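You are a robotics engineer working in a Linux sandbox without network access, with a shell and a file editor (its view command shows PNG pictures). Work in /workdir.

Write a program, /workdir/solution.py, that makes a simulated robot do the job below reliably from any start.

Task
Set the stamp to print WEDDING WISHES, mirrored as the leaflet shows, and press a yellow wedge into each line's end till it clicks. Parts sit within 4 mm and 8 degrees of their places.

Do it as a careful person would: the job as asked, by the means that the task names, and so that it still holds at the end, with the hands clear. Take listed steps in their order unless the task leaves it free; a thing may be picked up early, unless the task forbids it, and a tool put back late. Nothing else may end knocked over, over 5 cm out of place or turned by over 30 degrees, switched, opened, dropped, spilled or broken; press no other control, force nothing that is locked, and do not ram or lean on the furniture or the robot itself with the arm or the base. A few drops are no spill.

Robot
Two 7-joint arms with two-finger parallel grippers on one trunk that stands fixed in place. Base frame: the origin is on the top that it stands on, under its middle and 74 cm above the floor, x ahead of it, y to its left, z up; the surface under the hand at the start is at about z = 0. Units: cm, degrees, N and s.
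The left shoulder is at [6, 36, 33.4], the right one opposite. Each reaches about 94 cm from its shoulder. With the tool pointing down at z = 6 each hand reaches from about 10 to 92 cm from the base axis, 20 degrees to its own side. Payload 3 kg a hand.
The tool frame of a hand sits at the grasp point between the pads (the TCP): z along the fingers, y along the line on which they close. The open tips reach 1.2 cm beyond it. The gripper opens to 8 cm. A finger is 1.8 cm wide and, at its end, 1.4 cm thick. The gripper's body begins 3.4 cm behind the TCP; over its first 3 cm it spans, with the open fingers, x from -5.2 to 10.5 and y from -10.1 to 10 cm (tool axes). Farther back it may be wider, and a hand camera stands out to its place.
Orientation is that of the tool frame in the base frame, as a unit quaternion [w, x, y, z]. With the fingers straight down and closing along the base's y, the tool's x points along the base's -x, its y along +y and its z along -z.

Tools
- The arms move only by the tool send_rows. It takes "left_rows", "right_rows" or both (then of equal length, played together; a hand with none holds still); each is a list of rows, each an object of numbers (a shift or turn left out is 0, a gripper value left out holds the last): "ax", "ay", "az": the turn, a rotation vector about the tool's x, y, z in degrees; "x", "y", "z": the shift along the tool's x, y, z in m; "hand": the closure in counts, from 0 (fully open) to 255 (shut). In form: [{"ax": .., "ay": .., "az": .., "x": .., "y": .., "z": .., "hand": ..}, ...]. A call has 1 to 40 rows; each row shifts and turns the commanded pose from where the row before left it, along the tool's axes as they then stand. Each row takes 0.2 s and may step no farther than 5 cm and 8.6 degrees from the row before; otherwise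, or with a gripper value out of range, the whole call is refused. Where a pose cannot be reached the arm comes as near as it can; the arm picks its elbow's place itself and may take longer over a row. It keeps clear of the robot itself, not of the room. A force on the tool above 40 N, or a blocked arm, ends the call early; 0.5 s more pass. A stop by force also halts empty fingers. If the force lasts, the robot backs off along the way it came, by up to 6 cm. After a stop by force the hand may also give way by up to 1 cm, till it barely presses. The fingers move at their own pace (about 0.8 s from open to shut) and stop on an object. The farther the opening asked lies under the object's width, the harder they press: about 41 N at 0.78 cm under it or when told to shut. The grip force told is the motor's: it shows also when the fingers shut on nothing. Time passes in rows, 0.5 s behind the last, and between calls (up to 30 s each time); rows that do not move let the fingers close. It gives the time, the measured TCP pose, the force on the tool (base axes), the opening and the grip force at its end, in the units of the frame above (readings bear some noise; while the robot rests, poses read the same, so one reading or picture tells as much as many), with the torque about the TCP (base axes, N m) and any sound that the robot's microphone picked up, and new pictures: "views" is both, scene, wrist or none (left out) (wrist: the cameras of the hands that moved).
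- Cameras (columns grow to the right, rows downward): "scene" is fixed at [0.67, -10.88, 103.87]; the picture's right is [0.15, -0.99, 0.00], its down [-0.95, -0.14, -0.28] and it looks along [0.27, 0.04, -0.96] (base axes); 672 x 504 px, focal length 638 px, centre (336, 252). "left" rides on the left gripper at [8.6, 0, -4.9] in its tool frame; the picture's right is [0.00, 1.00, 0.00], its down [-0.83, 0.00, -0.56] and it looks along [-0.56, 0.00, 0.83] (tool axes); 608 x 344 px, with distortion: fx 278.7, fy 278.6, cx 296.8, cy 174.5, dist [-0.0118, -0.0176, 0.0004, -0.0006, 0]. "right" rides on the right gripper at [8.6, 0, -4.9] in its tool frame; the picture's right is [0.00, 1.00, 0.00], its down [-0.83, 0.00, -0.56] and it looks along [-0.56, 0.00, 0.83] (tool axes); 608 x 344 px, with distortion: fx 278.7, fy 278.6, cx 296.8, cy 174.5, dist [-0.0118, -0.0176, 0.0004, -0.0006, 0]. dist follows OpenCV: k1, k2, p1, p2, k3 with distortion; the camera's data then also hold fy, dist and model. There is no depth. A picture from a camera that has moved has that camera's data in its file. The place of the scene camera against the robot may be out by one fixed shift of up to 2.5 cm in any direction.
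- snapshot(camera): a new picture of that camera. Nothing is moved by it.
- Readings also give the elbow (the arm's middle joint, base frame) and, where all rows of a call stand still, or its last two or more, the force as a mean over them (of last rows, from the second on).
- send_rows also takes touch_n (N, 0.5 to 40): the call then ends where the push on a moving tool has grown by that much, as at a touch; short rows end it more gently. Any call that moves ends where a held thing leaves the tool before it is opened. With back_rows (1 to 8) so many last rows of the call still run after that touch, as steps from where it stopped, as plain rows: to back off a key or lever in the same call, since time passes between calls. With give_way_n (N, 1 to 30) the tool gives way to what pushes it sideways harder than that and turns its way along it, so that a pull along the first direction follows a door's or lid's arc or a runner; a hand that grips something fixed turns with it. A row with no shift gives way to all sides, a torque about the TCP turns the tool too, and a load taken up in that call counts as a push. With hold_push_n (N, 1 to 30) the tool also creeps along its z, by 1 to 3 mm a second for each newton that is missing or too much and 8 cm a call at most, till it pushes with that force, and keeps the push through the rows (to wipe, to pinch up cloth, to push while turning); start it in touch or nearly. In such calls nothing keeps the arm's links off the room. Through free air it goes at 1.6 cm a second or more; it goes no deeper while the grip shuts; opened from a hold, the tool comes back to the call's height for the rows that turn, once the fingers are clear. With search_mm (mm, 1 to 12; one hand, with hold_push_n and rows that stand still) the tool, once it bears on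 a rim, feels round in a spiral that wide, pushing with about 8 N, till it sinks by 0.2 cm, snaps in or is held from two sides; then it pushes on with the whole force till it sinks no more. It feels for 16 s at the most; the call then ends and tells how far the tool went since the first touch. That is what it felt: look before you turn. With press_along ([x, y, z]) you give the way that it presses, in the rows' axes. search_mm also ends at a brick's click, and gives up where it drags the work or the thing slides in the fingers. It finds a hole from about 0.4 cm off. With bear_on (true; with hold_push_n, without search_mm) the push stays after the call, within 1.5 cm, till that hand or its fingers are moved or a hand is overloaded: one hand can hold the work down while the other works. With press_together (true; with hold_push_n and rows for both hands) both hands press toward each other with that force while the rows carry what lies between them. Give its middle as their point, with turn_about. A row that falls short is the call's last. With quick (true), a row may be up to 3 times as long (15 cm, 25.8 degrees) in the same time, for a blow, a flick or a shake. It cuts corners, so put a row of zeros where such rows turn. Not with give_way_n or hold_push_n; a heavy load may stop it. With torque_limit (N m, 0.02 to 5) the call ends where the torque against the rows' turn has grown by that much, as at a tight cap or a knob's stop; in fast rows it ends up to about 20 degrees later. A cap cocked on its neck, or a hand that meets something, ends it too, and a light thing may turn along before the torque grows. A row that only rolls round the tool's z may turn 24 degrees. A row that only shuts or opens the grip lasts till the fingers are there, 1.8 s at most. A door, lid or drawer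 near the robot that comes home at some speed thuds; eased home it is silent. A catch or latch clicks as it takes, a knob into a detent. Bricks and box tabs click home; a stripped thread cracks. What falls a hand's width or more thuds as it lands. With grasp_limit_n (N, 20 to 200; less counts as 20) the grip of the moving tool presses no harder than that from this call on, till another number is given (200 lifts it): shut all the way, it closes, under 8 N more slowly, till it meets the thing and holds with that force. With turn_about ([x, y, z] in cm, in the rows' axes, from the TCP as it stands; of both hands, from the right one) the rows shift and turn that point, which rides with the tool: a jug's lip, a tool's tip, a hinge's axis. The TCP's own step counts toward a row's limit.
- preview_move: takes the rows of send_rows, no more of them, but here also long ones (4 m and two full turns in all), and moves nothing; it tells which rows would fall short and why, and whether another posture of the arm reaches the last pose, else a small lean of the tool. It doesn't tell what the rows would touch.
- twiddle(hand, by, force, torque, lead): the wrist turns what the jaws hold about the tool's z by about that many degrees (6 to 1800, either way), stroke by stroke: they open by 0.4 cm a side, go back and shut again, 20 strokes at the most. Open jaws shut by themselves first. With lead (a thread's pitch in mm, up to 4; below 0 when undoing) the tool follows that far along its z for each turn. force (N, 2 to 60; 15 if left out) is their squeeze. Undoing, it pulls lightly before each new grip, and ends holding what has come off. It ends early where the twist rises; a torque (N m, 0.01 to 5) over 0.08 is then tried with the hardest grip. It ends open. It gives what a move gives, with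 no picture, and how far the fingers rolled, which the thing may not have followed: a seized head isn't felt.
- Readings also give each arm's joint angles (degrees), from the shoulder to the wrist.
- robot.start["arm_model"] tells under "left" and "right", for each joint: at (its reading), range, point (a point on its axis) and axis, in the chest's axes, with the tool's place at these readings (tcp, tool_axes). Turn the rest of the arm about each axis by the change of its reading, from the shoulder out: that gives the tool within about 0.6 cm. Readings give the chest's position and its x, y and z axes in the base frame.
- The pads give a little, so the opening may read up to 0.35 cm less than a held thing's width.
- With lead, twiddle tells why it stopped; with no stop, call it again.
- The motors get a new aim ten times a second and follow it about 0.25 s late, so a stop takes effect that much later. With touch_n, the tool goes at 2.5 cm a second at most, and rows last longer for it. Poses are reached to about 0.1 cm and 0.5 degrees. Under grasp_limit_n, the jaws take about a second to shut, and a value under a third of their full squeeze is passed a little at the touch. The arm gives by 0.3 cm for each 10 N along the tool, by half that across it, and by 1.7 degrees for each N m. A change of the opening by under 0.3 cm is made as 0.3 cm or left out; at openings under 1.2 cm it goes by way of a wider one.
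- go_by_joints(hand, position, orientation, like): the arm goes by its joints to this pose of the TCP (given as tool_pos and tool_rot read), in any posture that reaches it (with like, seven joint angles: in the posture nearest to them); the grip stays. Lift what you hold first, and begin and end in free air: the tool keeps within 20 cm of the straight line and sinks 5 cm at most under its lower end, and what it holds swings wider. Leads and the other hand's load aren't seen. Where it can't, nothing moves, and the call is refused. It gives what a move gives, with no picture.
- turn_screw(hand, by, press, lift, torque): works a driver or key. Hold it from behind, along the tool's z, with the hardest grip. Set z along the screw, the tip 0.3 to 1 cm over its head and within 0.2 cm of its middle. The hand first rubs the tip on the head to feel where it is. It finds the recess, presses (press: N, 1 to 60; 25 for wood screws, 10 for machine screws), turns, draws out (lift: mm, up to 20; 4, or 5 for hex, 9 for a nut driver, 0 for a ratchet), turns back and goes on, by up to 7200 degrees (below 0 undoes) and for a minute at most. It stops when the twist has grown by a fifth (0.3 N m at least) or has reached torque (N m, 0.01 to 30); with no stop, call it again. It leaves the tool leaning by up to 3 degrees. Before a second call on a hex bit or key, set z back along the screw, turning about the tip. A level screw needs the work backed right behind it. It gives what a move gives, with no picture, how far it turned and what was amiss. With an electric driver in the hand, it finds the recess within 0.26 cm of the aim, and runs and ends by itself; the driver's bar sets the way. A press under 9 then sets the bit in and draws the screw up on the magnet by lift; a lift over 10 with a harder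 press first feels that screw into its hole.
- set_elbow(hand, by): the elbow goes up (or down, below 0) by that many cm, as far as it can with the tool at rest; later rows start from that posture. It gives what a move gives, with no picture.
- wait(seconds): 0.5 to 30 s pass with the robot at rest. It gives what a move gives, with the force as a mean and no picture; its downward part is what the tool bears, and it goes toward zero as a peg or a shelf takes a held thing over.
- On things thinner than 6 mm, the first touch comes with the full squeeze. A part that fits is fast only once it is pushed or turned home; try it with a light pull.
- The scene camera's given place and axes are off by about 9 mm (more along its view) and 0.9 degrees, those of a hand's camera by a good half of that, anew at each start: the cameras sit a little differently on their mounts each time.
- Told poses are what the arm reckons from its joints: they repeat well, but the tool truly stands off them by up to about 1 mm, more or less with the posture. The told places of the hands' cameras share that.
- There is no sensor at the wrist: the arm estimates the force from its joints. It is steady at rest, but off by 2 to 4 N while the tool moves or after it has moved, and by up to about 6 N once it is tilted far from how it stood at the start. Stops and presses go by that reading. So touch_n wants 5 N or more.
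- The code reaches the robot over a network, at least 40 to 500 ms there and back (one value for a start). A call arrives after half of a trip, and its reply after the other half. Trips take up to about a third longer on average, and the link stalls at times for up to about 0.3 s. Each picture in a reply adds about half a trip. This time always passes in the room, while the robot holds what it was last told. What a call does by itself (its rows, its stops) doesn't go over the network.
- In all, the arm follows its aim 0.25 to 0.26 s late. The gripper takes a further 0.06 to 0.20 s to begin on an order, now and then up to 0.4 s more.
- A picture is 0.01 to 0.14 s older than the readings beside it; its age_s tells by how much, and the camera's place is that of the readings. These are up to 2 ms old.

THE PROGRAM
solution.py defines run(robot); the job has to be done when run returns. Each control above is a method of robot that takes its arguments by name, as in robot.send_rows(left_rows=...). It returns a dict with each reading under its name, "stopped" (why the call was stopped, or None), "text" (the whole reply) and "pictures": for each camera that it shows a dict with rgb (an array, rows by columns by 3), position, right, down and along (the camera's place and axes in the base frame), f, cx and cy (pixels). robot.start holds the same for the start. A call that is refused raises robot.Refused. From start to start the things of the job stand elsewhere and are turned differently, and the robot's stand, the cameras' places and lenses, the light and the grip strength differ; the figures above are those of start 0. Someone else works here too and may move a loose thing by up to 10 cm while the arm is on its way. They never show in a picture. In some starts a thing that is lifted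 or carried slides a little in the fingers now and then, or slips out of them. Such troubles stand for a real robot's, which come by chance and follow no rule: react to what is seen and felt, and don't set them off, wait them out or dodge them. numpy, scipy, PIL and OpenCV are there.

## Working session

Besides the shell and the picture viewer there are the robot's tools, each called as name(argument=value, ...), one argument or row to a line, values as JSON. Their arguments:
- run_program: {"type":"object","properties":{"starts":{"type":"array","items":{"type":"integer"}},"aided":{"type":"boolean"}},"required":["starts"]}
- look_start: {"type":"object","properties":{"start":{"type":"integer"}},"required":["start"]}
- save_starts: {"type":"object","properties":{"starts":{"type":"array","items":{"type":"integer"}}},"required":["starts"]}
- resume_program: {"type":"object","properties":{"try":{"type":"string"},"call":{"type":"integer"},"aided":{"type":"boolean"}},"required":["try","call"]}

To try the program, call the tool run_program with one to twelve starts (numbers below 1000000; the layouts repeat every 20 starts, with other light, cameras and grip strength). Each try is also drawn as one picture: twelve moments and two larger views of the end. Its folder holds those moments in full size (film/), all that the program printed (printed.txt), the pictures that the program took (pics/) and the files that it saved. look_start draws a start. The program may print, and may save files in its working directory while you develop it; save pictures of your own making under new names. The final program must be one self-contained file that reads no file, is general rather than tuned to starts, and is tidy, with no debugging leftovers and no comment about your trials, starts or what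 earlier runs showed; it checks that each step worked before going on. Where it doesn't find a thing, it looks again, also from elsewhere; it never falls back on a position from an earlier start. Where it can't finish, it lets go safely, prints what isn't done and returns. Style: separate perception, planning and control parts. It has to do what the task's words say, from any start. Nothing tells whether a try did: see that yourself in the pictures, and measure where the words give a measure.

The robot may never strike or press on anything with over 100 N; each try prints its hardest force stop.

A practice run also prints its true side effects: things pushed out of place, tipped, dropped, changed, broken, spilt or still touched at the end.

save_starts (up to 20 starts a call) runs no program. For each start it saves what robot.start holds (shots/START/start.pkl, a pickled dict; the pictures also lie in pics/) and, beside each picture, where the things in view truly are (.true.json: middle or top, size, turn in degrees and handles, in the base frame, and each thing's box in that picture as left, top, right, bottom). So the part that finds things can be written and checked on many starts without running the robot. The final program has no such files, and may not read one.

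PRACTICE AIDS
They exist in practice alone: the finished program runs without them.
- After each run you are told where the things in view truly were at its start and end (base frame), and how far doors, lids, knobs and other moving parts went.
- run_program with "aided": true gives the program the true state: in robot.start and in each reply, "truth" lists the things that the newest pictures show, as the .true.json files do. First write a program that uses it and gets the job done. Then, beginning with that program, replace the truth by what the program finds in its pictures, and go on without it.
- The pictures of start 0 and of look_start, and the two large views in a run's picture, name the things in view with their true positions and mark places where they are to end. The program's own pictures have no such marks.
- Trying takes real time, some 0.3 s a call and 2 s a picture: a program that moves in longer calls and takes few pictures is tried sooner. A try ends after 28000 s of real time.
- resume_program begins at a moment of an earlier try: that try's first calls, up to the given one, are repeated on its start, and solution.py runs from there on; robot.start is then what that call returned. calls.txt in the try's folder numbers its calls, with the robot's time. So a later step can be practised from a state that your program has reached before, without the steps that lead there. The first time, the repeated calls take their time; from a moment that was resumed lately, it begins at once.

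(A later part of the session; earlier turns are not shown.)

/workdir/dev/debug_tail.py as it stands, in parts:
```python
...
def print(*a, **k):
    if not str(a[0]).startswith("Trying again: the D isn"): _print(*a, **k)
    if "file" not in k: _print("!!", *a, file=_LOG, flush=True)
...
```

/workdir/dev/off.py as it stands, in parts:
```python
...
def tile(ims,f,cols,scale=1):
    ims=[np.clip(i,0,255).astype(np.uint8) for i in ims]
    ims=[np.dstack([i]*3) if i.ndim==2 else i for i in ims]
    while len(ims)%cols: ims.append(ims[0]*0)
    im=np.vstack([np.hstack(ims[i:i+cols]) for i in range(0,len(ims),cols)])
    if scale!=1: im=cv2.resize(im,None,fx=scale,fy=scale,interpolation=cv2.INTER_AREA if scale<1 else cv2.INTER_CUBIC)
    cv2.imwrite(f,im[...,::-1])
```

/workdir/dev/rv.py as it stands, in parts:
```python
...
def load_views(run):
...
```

```bash
cd /workdir; cat src/60_plan.py src/65_moves.py
```

```text
# =====================================================================================
# Planning
# =====================================================================================
# A stance is a tool pose whose closing line is level, as (x, y, z, yaw, pitch). At pitch 0 the
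# fingers point down; above 0 the wrist leans toward the yaw, and the camera rises.

CAMERA_PLACE = np.array([8.6, 0, -4.9])
CAMERA_TILT = 34.0
APPROACH = 4.5  # the hand comes straight down onto a thing from at least this far above
FINGER_PLAY, TIGHT_PLAY = 0.8, 0.5  # it opens this much wider than a part; less so on the holder
SHELF_EDGE, SHELF_HEIGHT, BACK_WALL, SIDE_WALLS = 45.0, 59.0, 68.0, 70.0
HAND_BOXES = (((-2.2, -10.1, -6), (2.2, 10.1, -3.4)), ((-3.3, -10.3, -11), (3.3, 10.3, -6)),
              ((-5.3, -2.7, -8.5), (-3, 2.7, -3.9)), ((6.3, -2.5, -9), (12, 2.5, -4.9)))


def tool_poses(stances):
    stances = np.asarray(stances, float)
    yaw, pitch = np.radians(stances[..., 3:4]), np.radians(stances[..., 4:5])
    out = np.concatenate([np.cos(yaw), np.sin(yaw), 0 * yaw], -1)
    columns = (np.sin(pitch) * UP - np.cos(pitch) * out, np.cross(UP, out),
               -np.cos(pitch) * UP - np.sin(pitch) * out, stances[..., :3])
    tools = np.tile(np.eye(4), (*stances.shape[:-1], 1, 1))
    tools[..., :3, :] = np.stack(columns, -1)
    return tools


def effort(start, goal):
    """The length of the way between stances, with three degrees counting as a cm."""
    change = np.subtract(goal, start)
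    return np.linalg.norm(change[..., :3], axis=-1) + np.linalg.norm(change[..., 3:], axis=-1) / 3


def stances_between(start, goal, step=3.0, turn=7.5):
    change = np.subtract(goal, start)
    count = max(1, np.linalg.norm(change[:3]) / step, np.linalg.norm(change[3:]) / turn)
    return np.linspace(start, goal, int(np.ceil(count)) + 1)[1:]


WRIST_POINTS = [5 * heading(angle) - z * UP for angle in range(0, 360, 45) for z in np.linspace(13, 29.5, 5)]
HAND_POINTS = np.vstack([lattice(*box, 2.2) for box in HAND_BOXES] + WRIST_POINTS)
FINGER_POINTS = np.vstack([lattice((-0.9, 0, -0.9), (0.9, 1.5, 1.2), 0.55),
                           lattice((-1.1, 0, -3.4), (1.1, 2.8, -0.9), 1.4)])


def finger_points(opening):
    finger = FINGER_POINTS + [0, opening / 2, 0]
    return np.vstack([finger, finger * [1, -1, 1]])


class Arm:
    """One arm as the planner knows it: what it reaches, and where its links are."""
    UPPER_ARM, FOREARM, FOREARM_BEND, WRIST_OFFSET, HAND_LENGTH = 32.66, 39.28, 12.1, 8.8, 20.7

    def __init__(self, name):
        self.name, self.side = name, 1 if name == "left" else -1
        self.shoulder = np.array([6.0, 36.0 * self.side, 33.4])
        self.park = np.array([30.0, 56.0 * self.side, 38.0, 40.0 * self.side, 0.0])

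    def azimuth(self, points):
        return np.degrees(np.arctan2(points[..., 1] - self.shoulder[1], points[..., 0] - self.shoulder[0]))

    def unwound(self, stances):
        """The stances with their yaws counted as the last joint's range has it."""
        stances = np.array(stances, float)
        middle = self.azimuth(stances) - 45 * self.side
        stances[..., 3] = middle + wrap(stances[..., 3] - middle)
        return stances

    def stance_of(self, tool):
        angles = np.arctan2([-tool[0, 1], tool[2, 0]], [tool[1, 1], -tool[2, 2]])
        return self.unwound([*tool[:3, 3], *np.degrees(angles)])

    def posture(self, stances):
        """The places of elbow, wrist and flange with the elbow up, and how far (about in cm)
        the arm stays from its limits."""
        def dot(a, b):
            return np.sum(a * b, -1, keepdims=True)

        x, y, z, position = np.moveaxis(tool_poses(stances)[..., :3, :], -1, 0)
        flange = position - self.HAND_LENGTH * z
        forearm = outward = unit((flange - self.shoulder) * [1, 1, 0])
        for _ in range(4):
            offset = unit(forearm - dot(forearm, z) * z)
            offset *= np.where(dot(offset, outward) < 0, -1, 1)
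            wrist = flange - self.WRIST_OFFSET * offset
            span = np.linalg.norm(wrist - self.shoulder, axis=-1, keepdims=True)
            line = (wrist - self.shoulder) / span
            above = unit(UP - dot(UP, line) * line)
            along = (self.UPPER_ARM ** 2 - self.FOREARM ** 2 + span ** 2) / (2 * span)
            rise = np.sqrt(np.maximum(self.UPPER_ARM ** 2 - along ** 2, 0))
            dip = np.arctan2(rise, span - along) + np.radians(self.FOREARM_BEND)
            forearm = np.cos(dip) * line - np.sin(dip) * above
        bend = np.degrees(np.arctan2(dot(forearm, offset), dot(forearm, z)))[..., 0]
        rough = stances[..., 3] - self.azimuth(flange)
        twist = np.degrees(np.arctan2(-dot(offset, y), -dot(offset, x)))[..., 0]
        twist = self.side * (rough + wrap(twist - rough))
        ease = np.min([span[..., 0] - 22.5, 69 - span[..., 0], (bend - 9) / 3,
                       (139 - np.abs(twist + 45)) / 5, 10 * dot(offset, outward)[..., 0] - 3], 0)
        return self.shoulder + along * line + rise * above, wrist, flange, ease

    def column_distance(self, points):
        radius = np.interp(points[..., 2], (5, 14), (8.0, 6.3))
        return rod_distance(points, self.shoulder * [1, 1, 0], self.shoulder) - radius

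    def rods(self, stance):
        """The arm at this stance as rods (start, end, radius), with some room round it."""
        elbow, wrist, flange, _ = self.posture(stance)
        tool, across = tool_poses(stance), 7 * heading(self.azimuth(flange) + 90)
        return ((self.shoulder - across, self.shoulder + across, 7.5), (self.shoulder, elbow, 8.0),
                (elbow, wrist, 9.5), (wrist, flange, 9.5), (flange, tool[:3, 3], 6.5),
                (*transform(tool, [(0, -7, -7), (0, 7, -7)]), 6.5),
                (*transform(tool, [(0, 0, -7), (9, 0, -7)]), 5.5))


class Space:
    """Where an arm may go in the scene, while the other arm rests at a stance."""

    def __init__(self, scene, arm, other, other_stance):
        self.scene, self.arm, self.other = scene, arm, other
        self.rods = other.rods(other_stance)

    def room(self, points):
        """Distances from the leaflet, the walls, the shelf, the camera's mast and the other arm."""
        x, y, z = np.moveaxis(points, -1, 0)
        mast = np.hypot(x - 6, y) - np.where(z < 10, 6.5, 3.5)
        return np.min([self.scene.leaflet.distance(points) - 0.5, BACK_WALL - x, SIDE_WALLS - np.abs(y), mast,
                       np.maximum(SHELF_EDGE - x, SHELF_HEIGHT - z), self.other.column_distance(points)]
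                      + [rod_distance(points, start, end) - radius for start, end, radius in self.rods], 0)

    def freedom(self, stances):
        """For each stance, by how much it keeps off the arm's limits and all that is tall."""
        stances = np.atleast_2d(stances)
        elbow, wrist, _, margins = self.arm.posture(stances)
        near = margins > -3
        hand = self.placed(stances[near], np.vstack([HAND_POINTS, finger_points(3.0)[::12]]))
        forearm = np.moveaxis(np.linspace(elbow[near], wrist[near], 6), 0, 1)
        margins[near] = np.min([margins[near], (self.room(forearm) - 7.5).min(1),
                                np.minimum(self.room(hand), self.arm.column_distance(hand)).min(1) - 1.0], 0)
        return margins

    def clearance(self, stances, opening, ignore=()):
        """For each stance, by how much the hand keeps off all that lies on the table."""
        stances, fingers = np.atleast_2d(stances), finger_points(opening)
        points = self.placed(stances, np.vstack([fingers, HAND_POINTS]))
        low = points[..., 2] < 8
        spare = points[low][:, 2] - self.scene.height_at(points[low])
        for part in self.scene.loose + self.scene.seated_parts():
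            if part not in ignore and np.linalg.norm(stances[:, :3] - part.pose[:3, 3], axis=1).min() < 15:
                spare = np.minimum(spare, box_distance(points[low], part.pose, part.size))
        margins = np.full(low.shape, 5.0)
        margins[low] = spare
        return (margins - np.where(np.arange(low.shape[1]) < len(fingers), 0.25, 0.7)).min(1)

    def opening_for(self, stance, part):
        """How wide the fingers open to take the part at this stance."""
        span = np.abs(tool_poses(stance)[:3, 1] @ part.pose[:3, :3]) @ part.size
        return span + (TIGHT_PLAY if self.scene.on_holder(part) else FINGER_PLAY)

    def spare(self, stance, part, ignore):
        """The clearance of the hand as it comes to take the part at this stance."""
        return self.clearance(stance, self.opening_for(stance, part), ignore)[0] + 0.17 * self.scene.on_holder(part)

    @staticmethod
    def placed(stances, points):
        tools = tool_poses(stances)
        return points @ tools[:, :3, :3].transpose(0, 2, 1) + tools[:, None, :3, 3]

    def above(self, stances):
        """The stances from which the hand comes down onto these."""
        tops = [part.pose[2, 3] + 1.5 for part in self.scene.loose]
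        raised = np.array(stances, float)
        raised[..., 2] = np.maximum(raised[..., 2] + APPROACH, max(tops + [CLOTH_HEIGHT]) + 3.6)
        return raised

    def reach(self, stances):
        """The freedom of stances that are come down onto."""
        return np.minimum(self.freedom(stances), self.freedom(self.above(stances)))

    def route(self, start, goal):
        """The corners of a free way from start to goal, the goal included, or None."""
        least = min(0.0, self.freedom(start)[0] - 0.1)

        def free(a, b):
            return self.freedom(stances_between(a, b, 3.0, 12.0)).min() >= least

        if free(start, goal):
            return [goal]
        height = max(min(start[2], goal[2]), self.above(np.zeros(5))[2])
        turns = [(yaw, pitch) for yaw in np.linspace(start[3], goal[3], 3) for pitch in {0.0, start[4], goal[4]}]
        hubs = np.array([(*place, *turn) for place in lattice((22, -48, height), (43, 48, height + 7), 7)
                         for turn in turns])
        hubs = hubs[np.argsort(effort(start, hubs) + effort(hubs, goal))][:600]
        firsts, lasts = [], []
        for hub in hubs[self.freedom(hubs) > 0.5][:120]:
            there, on = free(start, hub), free(hub, goal)
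            if there and on:
                return [hub, goal]
            firsts, lasts = firsts + [hub] * int(there), lasts + [hub] * int(on)
        pairs = itertools.product(firsts[::4], lasts[::4])
        return next(([first, last, goal] for first, last in pairs if free(first, last)), None)

    def vantage(self, target, yaw, slant, distance, leeway=60):
        """A free stance from which the camera looks at the target about as asked: with this yaw
        (give or take the leeway), so many degrees off the vertical, from this distance. Or None."""
        changes = np.array(list(itertools.product(range(-leeway, leeway + 1, 15), (0, 10, 20, -10), (0, 3, -3))))
        changes = changes[np.argsort(np.abs(changes) @ [1, 2.5, 6], kind="stable")]
        yaws, slants, distances = (changes + [yaw, slant, distance]).T
        stances = np.c_[np.zeros((len(yaws), 3)), yaws, CAMERA_TILT - slants]
        along = pose(turn=(0, -CAMERA_TILT, 0))[:3, 2]
        stances[:, :3] = target - np.einsum("nij,nj->ni", tool_poses(stances)[:, :3, :3],
                                            CAMERA_PLACE + distances[:, None] * along)
        stances = self.arm.unwound(stances[stances[:, 2] >= self.above(np.zeros(5))[2]])
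        return next(iter(stances[self.freedom(stances) > 0]), None)


# ---- Which part to take next, how, and where to put it ----

PITCHES = (0, 15, -15, 30, -25, 38, 45, 50)
TIPPING = {45: -25, -25: 45}  # a part that is taken and let go at these pitches drops onto its next face
BLOCK_GRIP, WEDGE_GRIP = (-0.25, 0, 1.37), (-0.4, 0, 1.45)  # the TCP in the frame of a part to be seated


@dataclass
class Move:
    """Taking a part at one stance, and letting it go at another: in its slot, or on the table."""
    space: Space
    part: Part
    held: Part  # the part in the tool frame
    take: np.ndarray
    put: np.ndarray
    seats: bool = False


def held_at(stance, part):
    """The part in the tool frame, once the fingers have shut on it at this stance."""
    return Part(part.kind, squared(inverse(tool_poses(stance)) @ part.pose, np.array([0, 1, 0])))


def width_of(held):
    """The width between the fingers of a part that is given in the tool frame."""
    return float(held.size[np.argmax(np.abs(held.pose[1, :3]))])


def tip_drop(pitch):
    """How far the fingers' lowest corner lies under the TCP."""
    return 1.2 * np.cos(np.radians(pitch)) + 0.9 * abs(np.sin(np.radians(pitch)))


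class Planner:
    def __init__(self, scene, spaces):
        self.scene, self.spaces = scene, spaces

    def moves(self, slot):
        """The moves that bring a part to this slot or nearer to it, the best first."""
        for part in filter(self.scene.on_holder, self.scene.loose):
            yield from self.shifts(part)
        parts = sorted((part for part in self.scene.loose if part.kind == slot.kind),
                       key=lambda part: round(lean_of(part.pose) / 90))
        rated = [option for part in parts if part.upright for option in self.seatings(part, slot, [part])]
        yield from (move for _, move in sorted(rated, key=lambda option: -option[0]))
        for part in parts:
            yield from self.shifts(part, tip=True)
            yield from self.shifts(part, lambda then: self.leads_on(then, slot, [part]))
        for part in parts:
            yield from self.shifts(part, lambda then: gap(then.pose, self.scene.holder)
                                   < gap(part.pose, self.scene.holder) - 5)
        for part in parts:
            yield from self.clearings(part, [part])
        for part in parts:  # as a last resort, the fingers feel their way down beside a rim
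            yield from self.shifts(part, least=-TRAY_RIM)

    def lead(self, slot):
        """How far behind its place a part is to come down, well clear of the one before it."""
        if slot.kind == WEDGE:
            return 0.7
        lags = [known.pose[0, 3] - part.pose[0, 3] for known, part in self.scene.seated.items()
                if gap(known.pose, slot.pose) < 2]
        return 0.7 + max(lags + [0]) / 2

    @staticmethod
    def overrun(slot):
        """How far beyond its place a block is slid: the last of a line pushes the line together."""
        return 0.3 if SLOTS[SLOTS.index(slot) + 1].pose[1, 3] != slot.pose[1, 3] else 0.0

    def seatings(self, part, slot, ignore):
        """The moves that take an upright part straight to its slot, as (rating, move)."""
        options = []
        turns = (0, 180) if part.kind in REVERSIBLE else (0,)
        for space, flip in itertools.product(self.spaces, (0, 180)):
            grip = tool_poses([*(WEDGE_GRIP if part.kind == WEDGE else BLOCK_GRIP), flip, 0])
            put = space.arm.stance_of(self.scene.holder @ slot.pose @ grip)
            takes = [space.arm.stance_of(flat_pose(part.pose[:3, 3], yaw_of(part.pose) + turn) @ grip)
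                     for turn in turns]
            reach = space.reach([put] + takes)
            for take, ease in zip(takes, np.minimum(reach[1:], reach[0])):
                if ease > 0 and space.spare(take, part, ignore) > 0:
                    move = Move(space, part, Part(part.kind, inverse(grip)), take, put, seats=True)
                    options.append((min(ease, 3) - effort(take, put) / 100, move))
        return options

    def leads_on(self, part, slot, ignore):
        """Whether a part that lay at this pose could be seated or tipped from there."""
        if part.upright:
            return any(move.space.reach(move.take)[0] > 0.7 for _, move in self.seatings(part, slot, ignore))
        return bool(self.tipping_takes(part, ignore))

    def takes(self, part, pitches, ignore, back=0.0, least=0.0):
        """The ways to take the part across either of its level axes, as (space, stance), the best
        first. The TCP lies by back toward the wrist's side, and the least clearance is as given."""
        level, top = np.sort(corners(part.pose, part.size)[:, 2])[[0, -1]]
        axis = part.pose[:3, np.argmin(np.abs(part.pose[2, :3]))]
        yaws, options = np.degrees(np.arctan2(axis[1], axis[0])) + np.arange(0, 360, 90), []
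        stances = [(*(part.pose[:3, 3] + back * np.sign(pitch) * heading(yaw))[:2], tips + tip_drop(pitch), yaw, pitch)
                   for tips in np.linspace(level + 0.55, top - 0.68, 3) for pitch in pitches for yaw in yaws]
        for space in self.spaces:
            for take, ease in zip(space.arm.unwound(stances), space.reach(space.arm.unwound(stances))):
                spare = space.spare(take, part, ignore) if ease > 0 else -np.inf
                askew = np.degrees(np.arccos(min(np.abs(tool_poses(take)[:3, 1] @ part.pose[:3, :3]).max(), 1)))
                if spare > least:
                    cost = askew / 3 + abs(take[4]) / 10 + 3 * take[2] - min(ease, 3) - 10 * min(spare, 0)
                    options.append((cost, space, take))
        return [option[1:] for option in sorted(options, key=lambda option: option[0])]

    def tipping_takes(self, part, ignore):
        """The ways to take the part from which it can be turned a quarter nearer to upright."""
        takes = self.takes(part, TIPPING, ignore, back=0.55) if lean_of(part.pose) > 60 else []
        return [(space, take) for space, take in takes if lean_of(part.pose) - 55
                > lean_of(tool_poses([*take[:4], TIPPING[take[4]]]) @ held_at(take, part).pose)]

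    def shifts(self, part, wanted=lambda then: True, tip=False, least=0.0):
        """The moves that set a part down on a plain spot, so that it then lies as wanted."""
        takes = self.tipping_takes(part, [part]) if tip else self.takes(part, PITCHES, [part], least=least)
        for space, take in takes[:8]:
            pitch = TIPPING[take[4]] if tip else take[4]
            put = self.resting_stance(space, held_at(take, part), pitch, take, wanted, [part])
            if put is not None:
                yield Move(space, part, held_at(take, part), take, put)

    def clearings(self, part, waiting):
        """The moves that take other parts out of the way of the hand that is to take this one."""
        loose, options = self.scene.loose, []
        for space, take in self.takes(part, PITCHES, loose):
            options.append([other for other in loose if other is not part
                            and space.spare(take, part, [p for p in loose if p is not other]) <= 0])
        for other in dict.fromkeys(itertools.chain(*sorted(options, key=len))):
            if other not in waiting:
                yield from self.shifts(other, lambda then: gap(then.pose, part.pose) > 13)
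                yield from self.clearings(other, waiting + [other]) if len(waiting) < 3 else ()

    def resting_stance(self, space, held, pitch, near, wanted=lambda then: True, ignore=()):
        """A stance at this pitch that sets the held part on a plain spot, as wanted. Or None."""
        drop = corners(tool_poses([0, 0, 0, 0, pitch]) @ held.pose, held.size)[:, 2].min()
        stances = space.arm.unwound([(*spot[:2], spot[2] - drop, yaw, pitch)
                                     for spot in self.plain_spots(ignore) for yaw in range(0, 360, 30)])
        stances = stances[space.arm.posture(stances)[3] > 1.0]
        costs = effort(near, stances) / 3 + np.linalg.norm(stances[:, :2] - (33, 0), axis=1)
        stances = stances[np.argsort(costs)]
        for first in range(0, min(len(stances), 300), 30):
            batch = stances[first:first + 30]
            for put in batch[space.reach(batch) > 0.5]:
                then = Part(held.kind, settled(tool_poses(put) @ held.pose, held.size, put[2] + drop))
                if space.clearance(put, width_of(held) + FINGER_PLAY, ignore)[0] > 0 and wanted(then):
                    return put
        return None

    def plain_spots(self, ignore):
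        """Level places with no rim, cloth, holder or part near them."""
        spots = lattice((16, -48, 0), (46, 48, 0), 3)
        spots[:, 2] = self.scene.level_at(spots)
        around = spots[:, None] + lattice((-3, -3, 0), (3, 3, 0), 1)
        plain = np.abs(self.scene.height_at(around) - spots[:, 2:]).max(1) < 0.1
        plain &= self.scene.from_holder(spots) > 4
        for part in self.scene.loose:
            plain &= (np.linalg.norm(spots[:, :2] - part.pose[:2, 3], axis=1) > 6) | (part in ignore)
        return spots[plain]
```

```bash
cd /workdir; cat src/70_hand.py dev/debug_tail.py dev/drop_tail.py dev/build.sh dev/lg.sh dev/rv.py dev/resume.py dev/sub.py
```

```text
# =====================================================================================
# Control
# =====================================================================================

TOUCH_FORCE = 8
LEG_LENGTH, LEG_TURN = 22, 130  # a way is gone in legs, with the elbow set right after each


class Trouble(Exception):
    """A step didn't work; the job goes on from the state that it left."""


class Hand:
    """Moves one hand, and keeps track of its commanded pose (aim) and of what it holds."""

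    def __init__(self, robot, arm):
        self.robot, self.arm, self.name = robot, arm, arm.name
        self.lens = Lens(robot.start["pictures"][self.name])
        self.held = None  # a Part in the tool frame
        self.clicks = 0
        self.read(robot.start)
        self.aim = self.tool

    def read(self, reply):
        w, x, y, z = reply[f"{self.name}_tool_rot"]
        turn = Rotation.from_quat([x, y, z, w]).as_rotvec(degrees=True)
        self.told = pose(reply[f"{self.name}_tool_pos"], turn)
        self.opening = reply[f"{self.name}_opening"]
        self.push = reply[f"{self.name}_wrist_force"][2]
        self.clicks += any(sound in str(reply.get("heard")) for sound in ("snap", "click"))
        self.reply = reply

    @property
    def tool(self):
        return shifted(self.told, -self.lens.floor * UP)

    @property
    def stance(self):
        return self.arm.stance_of(self.tool)

    def digest(self, reply, aim):
        """Takes in the reply to a move toward this aim. Gives whether a touch ended the move."""
        self.read(reply)
        stopped, short = self.reply["stopped"], "out of reach" in self.reply["text"]
        touched = bool(stopped) and "row's line" in stopped
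        if touched:
            line = unit((aim - self.aim)[:3, 3])
            self.aim = shifted(self.aim, line * (line @ (self.tool - self.aim)[:3, 3]))
        else:
            self.aim = self.tool if stopped or short else aim
        if self.held is not None and self.opening < width_of(self.held) - 0.6:
            lost, self.held = self.held, None
            raise Trouble(f"the {lost.kind} slipped out of the {self.name} hand")
        if not touched and (stopped or short and effort(self.stance, self.arm.stance_of(aim)) > 1.5):
            raise Trouble(stopped or f"the {self.name} arm fell short")
        return touched

    def rows(self, poses):
        steps = [inverse(a) @ b for a, b in zip([self.aim, *poses], poses)]
        values = [map(float, [*step[:3, 3] / 100, *turn_of(step)]) for step in steps]
        return [dict(zip(("x", "y", "z", "ax", "ay", "az"), row)) for row in values]

    def send(self, poses, opening=None, **options):
        """Takes the aim through these poses, a row each. Gives whether a touch ended that early."""
        for first in range(0, len(poses), 40):
            batch = poses[first:first + 40]
            rows = self.rows(batch)
            if opening is not None:
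                rows[0]["hand"] = int(np.clip(round((8 - opening) * 255 / 8), 0, 255))
            try:
                reply = self.robot.send_rows(**{f"{self.name}_rows": rows}, **options)
            except self.robot.Refused as refusal:
                raise Trouble(f"the {self.name} arm refused to move: {refusal}") from refusal
            if self.digest(reply, batch[-1]):
                return True
        return False

    def view(self):
        """Takes a picture with the hand at rest."""
        self.send([self.aim], views="wrist")
        view = View(self.reply["pictures"][self.name], self.lens, self.told, self.opening)
        if self.held is not None:
            view.held = corners(self.held.pose, self.held.size + 0.3)
        return view

    def travel(self, stances, opening=None):
        """Goes through free air along these corners."""
        step = 4.0 if self.held is None else 3.0
        for corner in stances:
            for end in stances_between(self.stance, corner, LEG_LENGTH, LEG_TURN):
                path = stances_between(self.arm.stance_of(self.aim), end, step, 7.0)
                self.send(tool_poses(path), opening)
                self.raise_elbow()

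    def raise_elbow(self):
        """Brings the elbow back up when the arm has let it swivel aside."""
        joints = list(self.reply[f"{self.name}_joint angles"])
        if abs(joints[2]) > 20:
            wrist = self.arm.posture(self.stance)[1]
            joints[0], joints[2] = float(-self.arm.side * self.arm.azimuth(wrist)), 0.0
            x, y, z, w = Rotation.from_matrix(self.aim[:3, :3]).as_quat().tolist()
            position = (self.aim[:3, 3] + self.lens.floor * UP).tolist()
            with suppress(self.robot.Refused):  # then the elbow has to be where it is
                self.digest(self.robot.go_by_joints(hand=self.name, position=position,
                                                    orientation=[w, x, y, z], like=joints), self.aim)

    def can_travel(self, stances):
        """Whether the robot itself finds every pose along these corners in reach."""
        path = [self.stance]
        for corner in stances:
            path += list(stances_between(path[-1], corner, 20, 40))
        reply = self.robot.preview_move(**{f"{self.name}_rows": self.rows(tool_poses(path[1:41]))})
        return "fall short" not in reply["text"]

    def glide(self, aim, step, **options):
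        """Takes the aim straight to a pose. Gives whether a touch ended that early."""
        change = inverse(self.aim) @ aim
        shift, turn = change[:3, 3], turn_of(change)
        count = int(np.ceil(max(1, np.linalg.norm(shift) / step, np.linalg.norm(turn) / 5)))
        shares = np.arange(1, count + 1) / count
        return self.send([self.aim @ pose(shift * share, turn * share) for share in shares], **options)

    def steer(self, target, step=1.5):
        """Moves the aim by as much as the tool stands off the target."""
        self.glide(target @ inverse(self.tool) @ self.aim, step)

    def rise(self, height):
        """Goes straight up to this height, if it is lower."""
        if height > self.aim[2, 3] + 0.05:
            self.glide(shifted(self.aim, UP * (height - self.aim[2, 3])), 1.2)

    def sink(self, height):
        """Goes straight down to this height, or till it touches. Gives how far above it ends."""
        self.glide(shifted(self.aim, UP * (height - self.tool[2, 3])), 0.4, touch_n=TOUCH_FORCE)
        return self.tool[2, 3] - height

    def grip(self):
        self.send([self.aim], opening=0, grasp_limit_n=50)

    def release(self, opening):
        self.held = None
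        self.send([self.aim], opening=opening)




# ---- DEV ONLY ----
import pickle, time, traceback, functools
_LOG = open("log.txt", "w"); _VIEWS = []; _ST = {}
def _log(*a): print(*a, file=_LOG, flush=True)
_print = print
def _f(x):
    if isinstance(x, Part): return f"{x.kind}{np.round(x.pose[:3,3],2).tolist()} turn{np.round(turn_of(x.pose),1).tolist()} s{x.score:.2f}"
    if isinstance(x, np.ndarray): return str(np.round(x[:3, 3], 2).tolist()) + f" yaw {yaw_of(x):.1f} lean {lean_of(x):.1f}" if x.shape == (4, 4) else str(np.round(x, 2).tolist())
    if isinstance(x, (float, np.floating)): return f"{x:.2f}"
    if isinstance(x, (list, tuple)): return "(" + ", ".join(map(_f, x)) + ")"
    if isinstance(x, Hand): return x.name
    if isinstance(x, View): return f"view{getattr(x, 'n', '')}"
    if isinstance(x, Move): return f"{x.space.arm.name} {_f(x.part)} {_f(x.take)} > {_f(x.put)} seats={x.seats}"
    if isinstance(x, (Job, Scene)): return ""
    return str(x)
class _Robot:
    def __init__(s, r): s.r = r; s.start = r.start; s.Refused = r.Refused; s.n = 0
    def __getattr__(s, name):
        def call(**k):
            out = getattr(s.r, name)(**k); s.n += 1
            if out.get("truth"): _ST["truth"] = out["truth"]
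            if name == "send_rows":
                h = "left" if "left_rows" in k else "right"; hand = [x for x in _ST["job"].hands.values() if x.name == h][0]
                w, x, y, z = out[h + "_tool_rot"]; st = hand.arm.stance_of(pose(out[h + "_tool_pos"], Rotation.from_quat([x, y, z, w]).as_rotvec(degrees=True)))
                de = np.linalg.norm(hand.arm.posture(st)[0] - out[h + "_elbow"])
                _log(f"      #{s.n} t{out['time']} {h[0]} {len(k[h+'_rows'])}r {_f(st)} o{out[h+'_opening']} F{out[h+'_wrist_force']} j{np.round(out[h+'_joint angles']).astype(int).tolist()} de{de:.0f}", out.get("heard") or "", out["stopped"] or "", "SHORT " + str([l for l in out["text"].split("\n") if "reach" in l]) if "reach" in out["text"] else "")
            elif name == "go_by_joints": _log(f"      #{s.n} joints", np.round(out[k["hand"]+'_joint angles']).astype(int).tolist(), out["stopped"] or "")
            elif name != "preview_move" or "short" in out["text"]: _log(f"      #{s.n}", name, out["text"][:300])
            return out
        return call
def _trace(owner, name, enter=False):
    fn = owner[name] if isinstance(owner, dict) else owner.__dict__.get(name)
    if fn is None: return
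    static = isinstance(fn, staticmethod); fn = fn.__func__ if static else fn
    @functools.wraps(fn)
    def wrapped(*a, **k):
        if enter: _log(">", name, *[_f(x) for x in a[:4]])
        t = time.process_time(); out = fn(*a, **k)
        if out is not None or not enter: _log("  =", name, _f(a[0]) if isinstance(a[0], (View, list)) else "", _f(out), f"[{time.process_time()-t:.1f}s]")
        return out
    if isinstance(owner, dict): owner[name] = wrapped
    else: setattr(owner, name, staticmethod(wrapped) if static else wrapped)
_view = Hand.view
def _v(self):
    v = _view(self); v.n = len(_VIEWS); job = _ST["job"]; sc = job.scene
    pic = dict(self.reply["pictures"][self.name]); pic["rgb"] = cv2.imencode(".png", pic["rgb"])[1]
    pk = lambda p: None if p is None else (p.kind, p.pose.copy(), p.score)
    _VIEWS.append(dict(hand=self.name, pic=pic, told=self.told, opening=self.opening, held=pk(self.held), corr=self.lens.correction.copy(), floor=self.lens.floor,
        holder=sc.holder, leaflet=sc.leaflet.frame, loose=[pk(p) for p in sc.loose], seated={SLOTS.index(k): pk(p) for k, p in sc.seated.items()}, truth=self.reply.get("truth"), call=self.robot.n))
    _log(f"    view{v.n} {self.name} held", _f(self.held))
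    return v
Hand.view = _v
for _n in ("take", "seat", "set_down", "insert", "press", "calibrate", "search", "find_holder_again", "inspect", "examine_spots", "press_with_tips"): _trace(Job, _n, True)
for _n in ("choose", "track_holder"): _trace(Job, _n)
for _n in ("locate_loose", "locate_held", "locate_seated", "calibrate", "find_holder", "merge_sightings", "identify_stray"):
    if _n in globals(): _trace(globals(), _n)
_init = Job.__init__
def _i(self, robot): _ST["job"] = self; _init(self, robot)
Job.__init__ = _i
_run = run
def print(*a, **k):
    if not str(a[0]).startswith("Trying again: the D isn"): _print(*a, **k)
    if "file" not in k: _print("!!", *a, file=_LOG, flush=True)
def run(robot):
    t = time.time()
    try: _run(_Robot(robot))
    except Exception: print(traceback.format_exc()[-1500:])
    sc = _ST["job"].scene
    pickle.dump(dict(views=_VIEWS, truth=robot.start.get("truth"), levels=(sc.levels * 10).round().astype(np.uint8), heights=(sc.heights * 10).round().astype(np.uint8)), open("views.pkl", "wb"))
    print(f"seated {len(sc.seated)} views {len(_VIEWS)} real {time.time()-t:.0f}s")

def _drop(job, rng, kind, where, low):
    sc=job.scene
    try:
        move=[m for p in sc.loose if p.kind==kind and p.upright for m in itertools.islice(job.planner.shifts(p),1)][0]
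        job.use(move.space.arm); job.take(move); hand=job.hand
        for _ in range(300):
            if where=="h": p=transform(sc.holder,(rng.uniform(-7,5),rng.uniform(-3,3),0))
            else: p=np.array([rng.uniform(25,42),rng.uniform(-35,35),0])
            if where!="h" and sc.from_holder(p)<3: continue
            st=hand.arm.unwound([*p[:2],rng.uniform(7.5,8.5),rng.uniform(0,360),np.clip(move.take[4]+rng.choice([0,15] if low else [-25,35,45]),-25,60)])
            if job.space.freedom(st)[0]>1 and job.space.route(hand.stance,st): break
        job.go(st); hand.release(5); _log("DROP",kind,where,_f(p))
    except Exception as e: print(kind,repr(e)); job.free_hand()
def _run(robot):
    job=Job(robot)
    try:
        job.leave_start(); job.explore(); h=job.scene.holder[:2,3]
        plain=job.scene.missing() or any(np.linalg.norm(h-q)<.6 for q in PLAIN)
        rng=np.random.default_rng(int(abs(h[0])*1000))
        when=[] if plain else [int(k) for k in rng.choice(13,NDROP,replace=False)]+[13+int(rng.integers(2))]
        for k,slot in enumerate(SLOTS):
            if k in when: _drop(job,rng,slot.kind,"h" if rng.random()<.5 else "t",rng.random()<.4)
            job.fill(slot)
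    except (Trouble, Unfinished) as reason: print(f"Stopping: {reason}")
    job.withdraw()
#!/bin/bash
cd /workdir && cat src/[0-9]*.py > solution.py && { [ "$1" = final ] || cat dev/debug_tail.py >> solution.py; } && python3 -c "import ast;ast.parse(open('/workdir/solution.py').read())" && wc -l solution.py
#!/bin/bash
# lg.sh run pattern occurrence before after
f=/workdir/runs/$1/log.txt; n=$(grep -n -- "$2" $f | sed -n "${3}p" | cut -d: -f1)
sed -n "$((n-$4)),$((n+$5))p" $f | sed 's/ j\[[^]]*\]//; s/ de[0-9]* *//; s/^ *//; s/, /,/g; s/stopped in row \([0-9]*\).*row.s line.*/TOUCH/' | cut -c1-${6:-150}
from off import *
def load_views(run):
    d=pickle.load(open(glob.glob(f'/workdir/runs/{run}*/views.pkl')[0],'rb'));out=[];L={}
    for n,r in enumerate(d['views']):
        p=dict(r['pic']);p['rgb']=cv2.imdecode(p['rgb'],1)
        import copy
        if r['hand'] not in L: L[r['hand']]=Lens(p)
        l=copy.copy(L[r['hand']]);l.correction=r['corr'];l.floor=r['floor']
        v=View(p,l,r['told'],r['opening']);v.raw=p['rgb'];v.r=r;v.n=n;v.hand=r['hand']
        v.heldpart=Part(*r['held']) if r['held'] else None
        if v.heldpart: v.held=corners(v.heldpart.pose,v.heldpart.size+.3)
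        out.append(v)
    return out,d
def scene_of(v,d):
    sc=Scene();r=v.r;sc.holder=r['holder'];sc.leaflet=Leaflet(r['leaflet']);sc.loose=[Part(*p) for p in r['loose']]
    sc.seated={SLOTS[k]:Part(*p) for k,p in r['seated'].items()};sc.levels=d['levels']/10;sc.heights=d['heights']/10
    return sc
if __name__=='__main__':
    V,d=load_views(sys.argv[1]);cols=int(sys.argv[2]);sc=float(sys.argv[3])
    tile([V[int(k)].raw for k in sys.argv[4:]],'/workdir/tmp/g.png',cols,sc)
# resume.py RUN VIEW bodyfile : builds solution.py that restores the job's state at that view
import sys,pickle,glob,base64,zlib,subprocess,numpy as np
d=pickle.load(open(glob.glob(f'/workdir/runs/{sys.argv[1]}/views.pkl')[0],'rb'));n=int(sys.argv[2]);V=d['views'];r=V[n]
last={v['hand']:v for v in V[:n+1]}
st=dict(r={k:r[k] for k in ('hand','held','holder','leaflet','loose','seated')},levels=d['levels'],heights=d['heights'],
  lens={h:({k:v['pic'][k] for k in ('f','fy','cx','cy','dist')},v['corr'],v['floor']) for h,v in last.items()})
subprocess.run(['bash','/workdir/dev/build.sh'],stdout=subprocess.DEVNULL)
open('/workdir/solution.py','a').write(f'''
import base64, zlib
_S = pickle.loads(zlib.decompress(base64.b64decode({base64.b64encode(zlib.compress(pickle.dumps(st)))!r})))
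def _run(robot):
    robot.start = dict(robot.start); r = _S["r"]
    robot.start["pictures"] = {{h: dict(p, rgb=np.zeros((344, 608, 3), np.uint8)) for h, (p, _, _) in _S["lens"].items()}}
    job = Job(robot); sc = job.scene
    for h in job.hands.values():
        _, h.lens.correction, h.lens.floor = _S["lens"][h.name]; h.aim = h.tool
        if h.name == r["hand"]: job.hand = h; h.held = Part(*r["held"]) if r["held"] else None
    sc.holder = r["holder"]; sc.leaflet = Leaflet(r["leaflet"]); sc.loose = [Part(*p) for p in r["loose"]]
    sc.seated = {{SLOTS[k]: Part(*p) for k, p in r["seated"].items()}}; sc.levels[:] = _S["levels"] / 10; sc.heights[:] = _S["heights"] / 10
    body(job, robot)
'''+open(sys.argv[3]).read())
print('call',r['call'])
def sub(p,a,b):
    p='/workdir/'+p;s=open(p).read();assert s.count(a)==1,(p,s.count(a),a);open(p,'w').write(s.replace(a,b))
def between(p,a,b,new):
    p='/workdir/'+p;s=open(p).read();i=s.index(a);j=len(s) if b is None else s.index(b,i+1);open(p,'w').write(s[:i]+new+s[j:])
```

```bash
cd /workdir; for r in 019_start227 019_start221 019_start222 019_start228 019_start223; do echo == $r; cat runs/$r/printed.txt | cut -c1-200; done; grep -n "^>\|  = \|^!!" runs/019_start227/log.txt | cut -c1-220 | head -60; cat dev/off.py dev/t41.py
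```

```text
== 019_start227
Stopping: can't find: I
seated 0 views 156 real 1277s
== 019_start221
Stopping: the N couldn't be seated
seated 5 views 162 real 1641s
== 019_start222
Stopping: can't find: S
seated 12 views 276 real 2743s
== 019_start228
Stopping: can't find: H
seated 10 views 436 real 4084s
== 019_start223
I Trouble('the I slipped out of the left hand')
seated 15 views 166 real 2558s
39:  = find_holder (view0, view1, view2, view3, view4, view5, view6, view7) [37.79, -1.33, 0.0] yaw 33.3 lean 0.0 [0.1s]
40:> calibrate  (view4, view5, view6, view7)
59:  = calibrate (view8, view9, view10, view11, view12, view7, view6) ([37.68, -0.83, 0.0] yaw 33.2 lean 0.0, (0.99, 0.99, 1.00, 1.00, 1.00, 0.99, 1.00)) [0.3s]
63:> calibrate  (view0, view1, view2, view3)
84:  = calibrate (view13, view14, view15, view16, view17, view3, view2) ([37.66, -0.91, 0.0] yaw 33.2 lean 0.0, (0.95, 0.98, 0.99, 1.00, 0.94, 1.00, 0.99)) [0.3s]
85:  = merge_sightings (D[35.29, -38.37, 1.5] turn[-0.0, -0.0, -92.9] s0.99, S[28.28, -38.17, 1.5] turn[0.0, 0.0, 97.2] s0.99, W[51.19, -32.17, 1.1] turn[0.0, 0.0, 142.2] s0.99, H[35.47, -31.36, 1.5] turn[0.0, 0.0, 85.4]
86:> search 
97:> examine_spots  (view18, view19, view20) False 0.17
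98:> examine_spots  (view18, view19, view20) True 0.17
147:> examine_spots  (view21, view22, view23, view24, view25, view26, view27, view28, view29, view30, view31, view32) False 0.12
171:  = identify_stray (view28, view33, view34, view35, view36, view37) None [1.5s]
198:  = identify_stray (view24, view39, view40, view41, view42, view43) None [1.5s]
220:  = identify_stray (view30, view44, view45, view46, view47, view48) None [1.4s]
249:  = identify_stray (view24, view50, view51, view52, view53, view54) None [1.6s]
261:  = identify_stray (view31, view55, view56) None [0.7s]
286:  = identify_stray (view24, view57, view58, view59, view60, view61) None [1.3s]
311:  = identify_stray (view31, view62, view63, view64, view65, view66) None [1.4s]
336:  = identify_stray (view24, view67, view68, view69, view70, view71) None [1.3s]
337:> examine_spots  (view21, view22, view23, view24, view25, view26, view27, view28, view29, view30, view31, view32) True 0.12
397:> examine_spots  (view72, view73, view74, view75, view76, view77, view78, view79, view80, view81, view82, view83, view84) False 0.05
421:  = identify_stray (view76, view85, view86, view87, view88, view89) None [1.2s]
443:  = identify_stray (view81, view90, view91, view92, view93, view94) None [1.3s]
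464:  = identify_stray (view77, view95, view96, view97, view98, view99) None [1.3s]
486:  = identify_stray (view77, view100, view101, view102, view103, view104) None [1.4s]
508:  = identify_stray (view82, view105, view106, view107, view108, view109) None [1.2s]
529:  = identify_stray (view76, view110, view111, view112, view113, view114) None [1.2s]
550:  = identify_stray (view80, view115, view116, view117, view118, view119) None [1.3s]
579:  = identify_stray (view80, view121, view122, view123, view124, view125) None [1.4s]
603:  = identify_stray (view83, view126, view127, view128, view129, view130) None [1.5s]
629:  = identify_stray (view76, view131, view132, view133, view134, view135) None [1.4s]
651:  = identify_stray (view80, view136, view137, view138, view139, view140) None [1.4s]
672:  = identify_stray (view77, view141, view142, view143, view144, view145) None [1.4s]
694:  = identify_stray (view74, view146, view147, view148, view149, view150) None [1.3s]
715:  = identify_stray (view81, view151, view152, view153, view154, view155) None [1.6s]
716:> examine_spots  (view72, view73, view74, view75, view76, view77, view78, view79, view80, view81, view82, view83, view84) True 0.05
717:!! Stopping: can't find: I
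725:!! seated 0 views 156 real 1277s
import sys,glob,pickle,time
import numpy as np,cv2
G={'__name__':'sol'}
import types
S=types.ModuleType('sol');sys.modules['sol']=S
for f in sorted(glob.glob('/workdir/src/[0-9]*.py')): exec(compile(open(f).read(),f,'exec'),S.__dict__)
if not hasattr(S,'BEVEL'): S.BEVEL=np.zeros(3)
globals().update({k:v for k,v in S.__dict__.items() if not k.startswith('__')})
def toolpose(r,h):
    q=r[h+'_tool_rot'];return pose(r[h+'_tool_pos'],Rotation.from_quat([*q[1:],q[0]]).as_rotvec(degrees=True))
def load(run):
    d=pickle.load(open(f'/workdir/runs/{run}/log.pkl','rb'));lens={};out=[]
    for k,h,r in d['log']:
        p=r['pictures'][h]
        if h not in lens: lens[h]=Lens(p)
        v=View(p,lens[h],toolpose(r,h),r[h+'_opening']);v.kind=k;v.hand=h;v.raw=p['rgb'];out.append(v)
    return out,d['truth']
RUNS=['008_start4']+[f'009_start{s}' for s in (5,7,15,17,22,26,28,34,43)]
def tholder(T):
    H=[t for t in T if t['name']=='type holder'][0];return flat_pose([*H['centre'][:2],0],H['yaw'])
def tile(ims,f,cols,scale=1):
    ims=[np.clip(i,0,255).astype(np.uint8) for i in ims]
    ims=[np.dstack([i]*3) if i.ndim==2 else i for i in ims]
    while len(ims)%cols: ims.append(ims[0]*0)
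    im=np.vstack([np.hstack(ims[i:i+cols]) for i in range(0,len(ims),cols)])
    if scale!=1: im=cv2.resize(im,None,fx=scale,fy=scale,interpolation=cv2.INTER_AREA if scale<1 else cv2.INTER_CUBIC)
    cv2.imwrite(f,im[...,::-1])
from rv import *
def strays(run):
    V,d=load_views(run);ex={}
    for v in V:
        t=v.r.get('tag')
        if isinstance(t,tuple): ex.setdefault(t[1],[]).append(v)
    out=[]
    for c,vs in ex.items():
        T=[t for v in vs for t in (v.r['truth'] or []) if np.linalg.norm(np.array(t['centre'])-c)<.3]
        out.append((np.array(c),T[0],vs))
    return V,d,out
def crop(v,c,R=50):
    p=v.project(c);return cv2.getRectSubPix(v.raw,(2*R,2*R),(float(p[0]),float(p[1])))
if __name__=='__main__':
    ims=[]
    for run in sys.argv[1:]:
        V,d,S_=strays(run)
        for c,t,vs in S_:
            row=[crop(v,c) for v in vs];row+=[row[0]*0]*(5-len(row));ims+=row
    tile(ims,'/workdir/tmp/g.png',10,1.6)
```

```bash
cd /workdir/dev; cat > t50.py <<'E'
from t41 import *
V,d=load_views('019_start227')
print([ (t['name'],t['centre'],t.get('yaw')) for t in d['truth']])
tile([V[k].raw for k in (0,1,2,3,4,5,6,7,24,28,30,31)],'/workdir/tmp/g.png',3,.85)
E
python3 t50.py; cat t32.py | head -30
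```

```text
[('type holder', [37.7, -0.9, 1.4], 33.0), ('letter w block', [28.5, -31.1, 1.5], -88.0), ('letter e block', [37.7, 23.5, 1.5], -115.0), ('letter d block', [35.3, -38.3, 1.5], -92.0), ('letter d block', [38.2, 46.1, 1.1], 169.0), ('letter i block', [19.6, 38.8, 0.9], 7.0), ('letter n block', [35.7, -24.3, 1.5], -88.0), ('letter g block', [43.0, 28.5, 1.5], -97.0), ('letter w block', [51.2, -32.1, 1.1], 142.0), ('letter i block', [36.0, 33.9, 1.5], -167.0), ('letter s block', [28.3, -38.1, 1.5], -83.0), ('letter h block', [35.5, -31.3, 1.5], -95.0), ('letter e block', [26.4, 39.3, 1.5], 111.0), ('letter s block', [33.7, 23.9, 1.5], 103.0), ('locking wedge', [43.0, 21.5, 1.3], -90.0), ('locking wedge', [28.7, -24.1, 1.3], -92.0)]
from rv import *
def planner(sc):
    l,r=Arm('left'),Arm('right');sp=[Space(sc,a,o,o.park) for a,o in ((r,l),(l,r))];return Planner(sc,sp)
if __name__=='__main__':
  for run,k in (('012_start4','S'),('012_start5','I'),('012_start19','S')):
    V,d=load_views(run);sc=scene_of(V[-1],d);P=planner(sc)
    part=[p for p in sc.loose if p.kind==k][0];print(run,part.pose[:3,3],yaw_of(part.pose),[(p.kind) for p in sc.loose])
    level=corners(part.pose,part.size)[:,2].min();yaw=yaw_of(part.pose)
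    for sp in P.spaces:
        st=sp.arm.unwound([(*part.pose[:2,3],level+h,yaw+q,p) for h in (1.95,2.5) for p in PITCHES for q in (0,90,180,270)])
        e=sp.reach(st)
        for s,x in zip(st,e):
            if x>-1 and s[4] in (0,15,30): print('  ',sp.arm.name,s[2:].round(1),round(x,1),sp.clearance(s,width_of(held_at(s,part))+FINGER_PLAY,[part]).round(2))
  V,d=load_views('012_start19');v=V[44]
  tile([v.raw[130:344,170:430],V[45].raw[130:344,170:430]],'/workdir/tmp/g.png',2,2.3)
```

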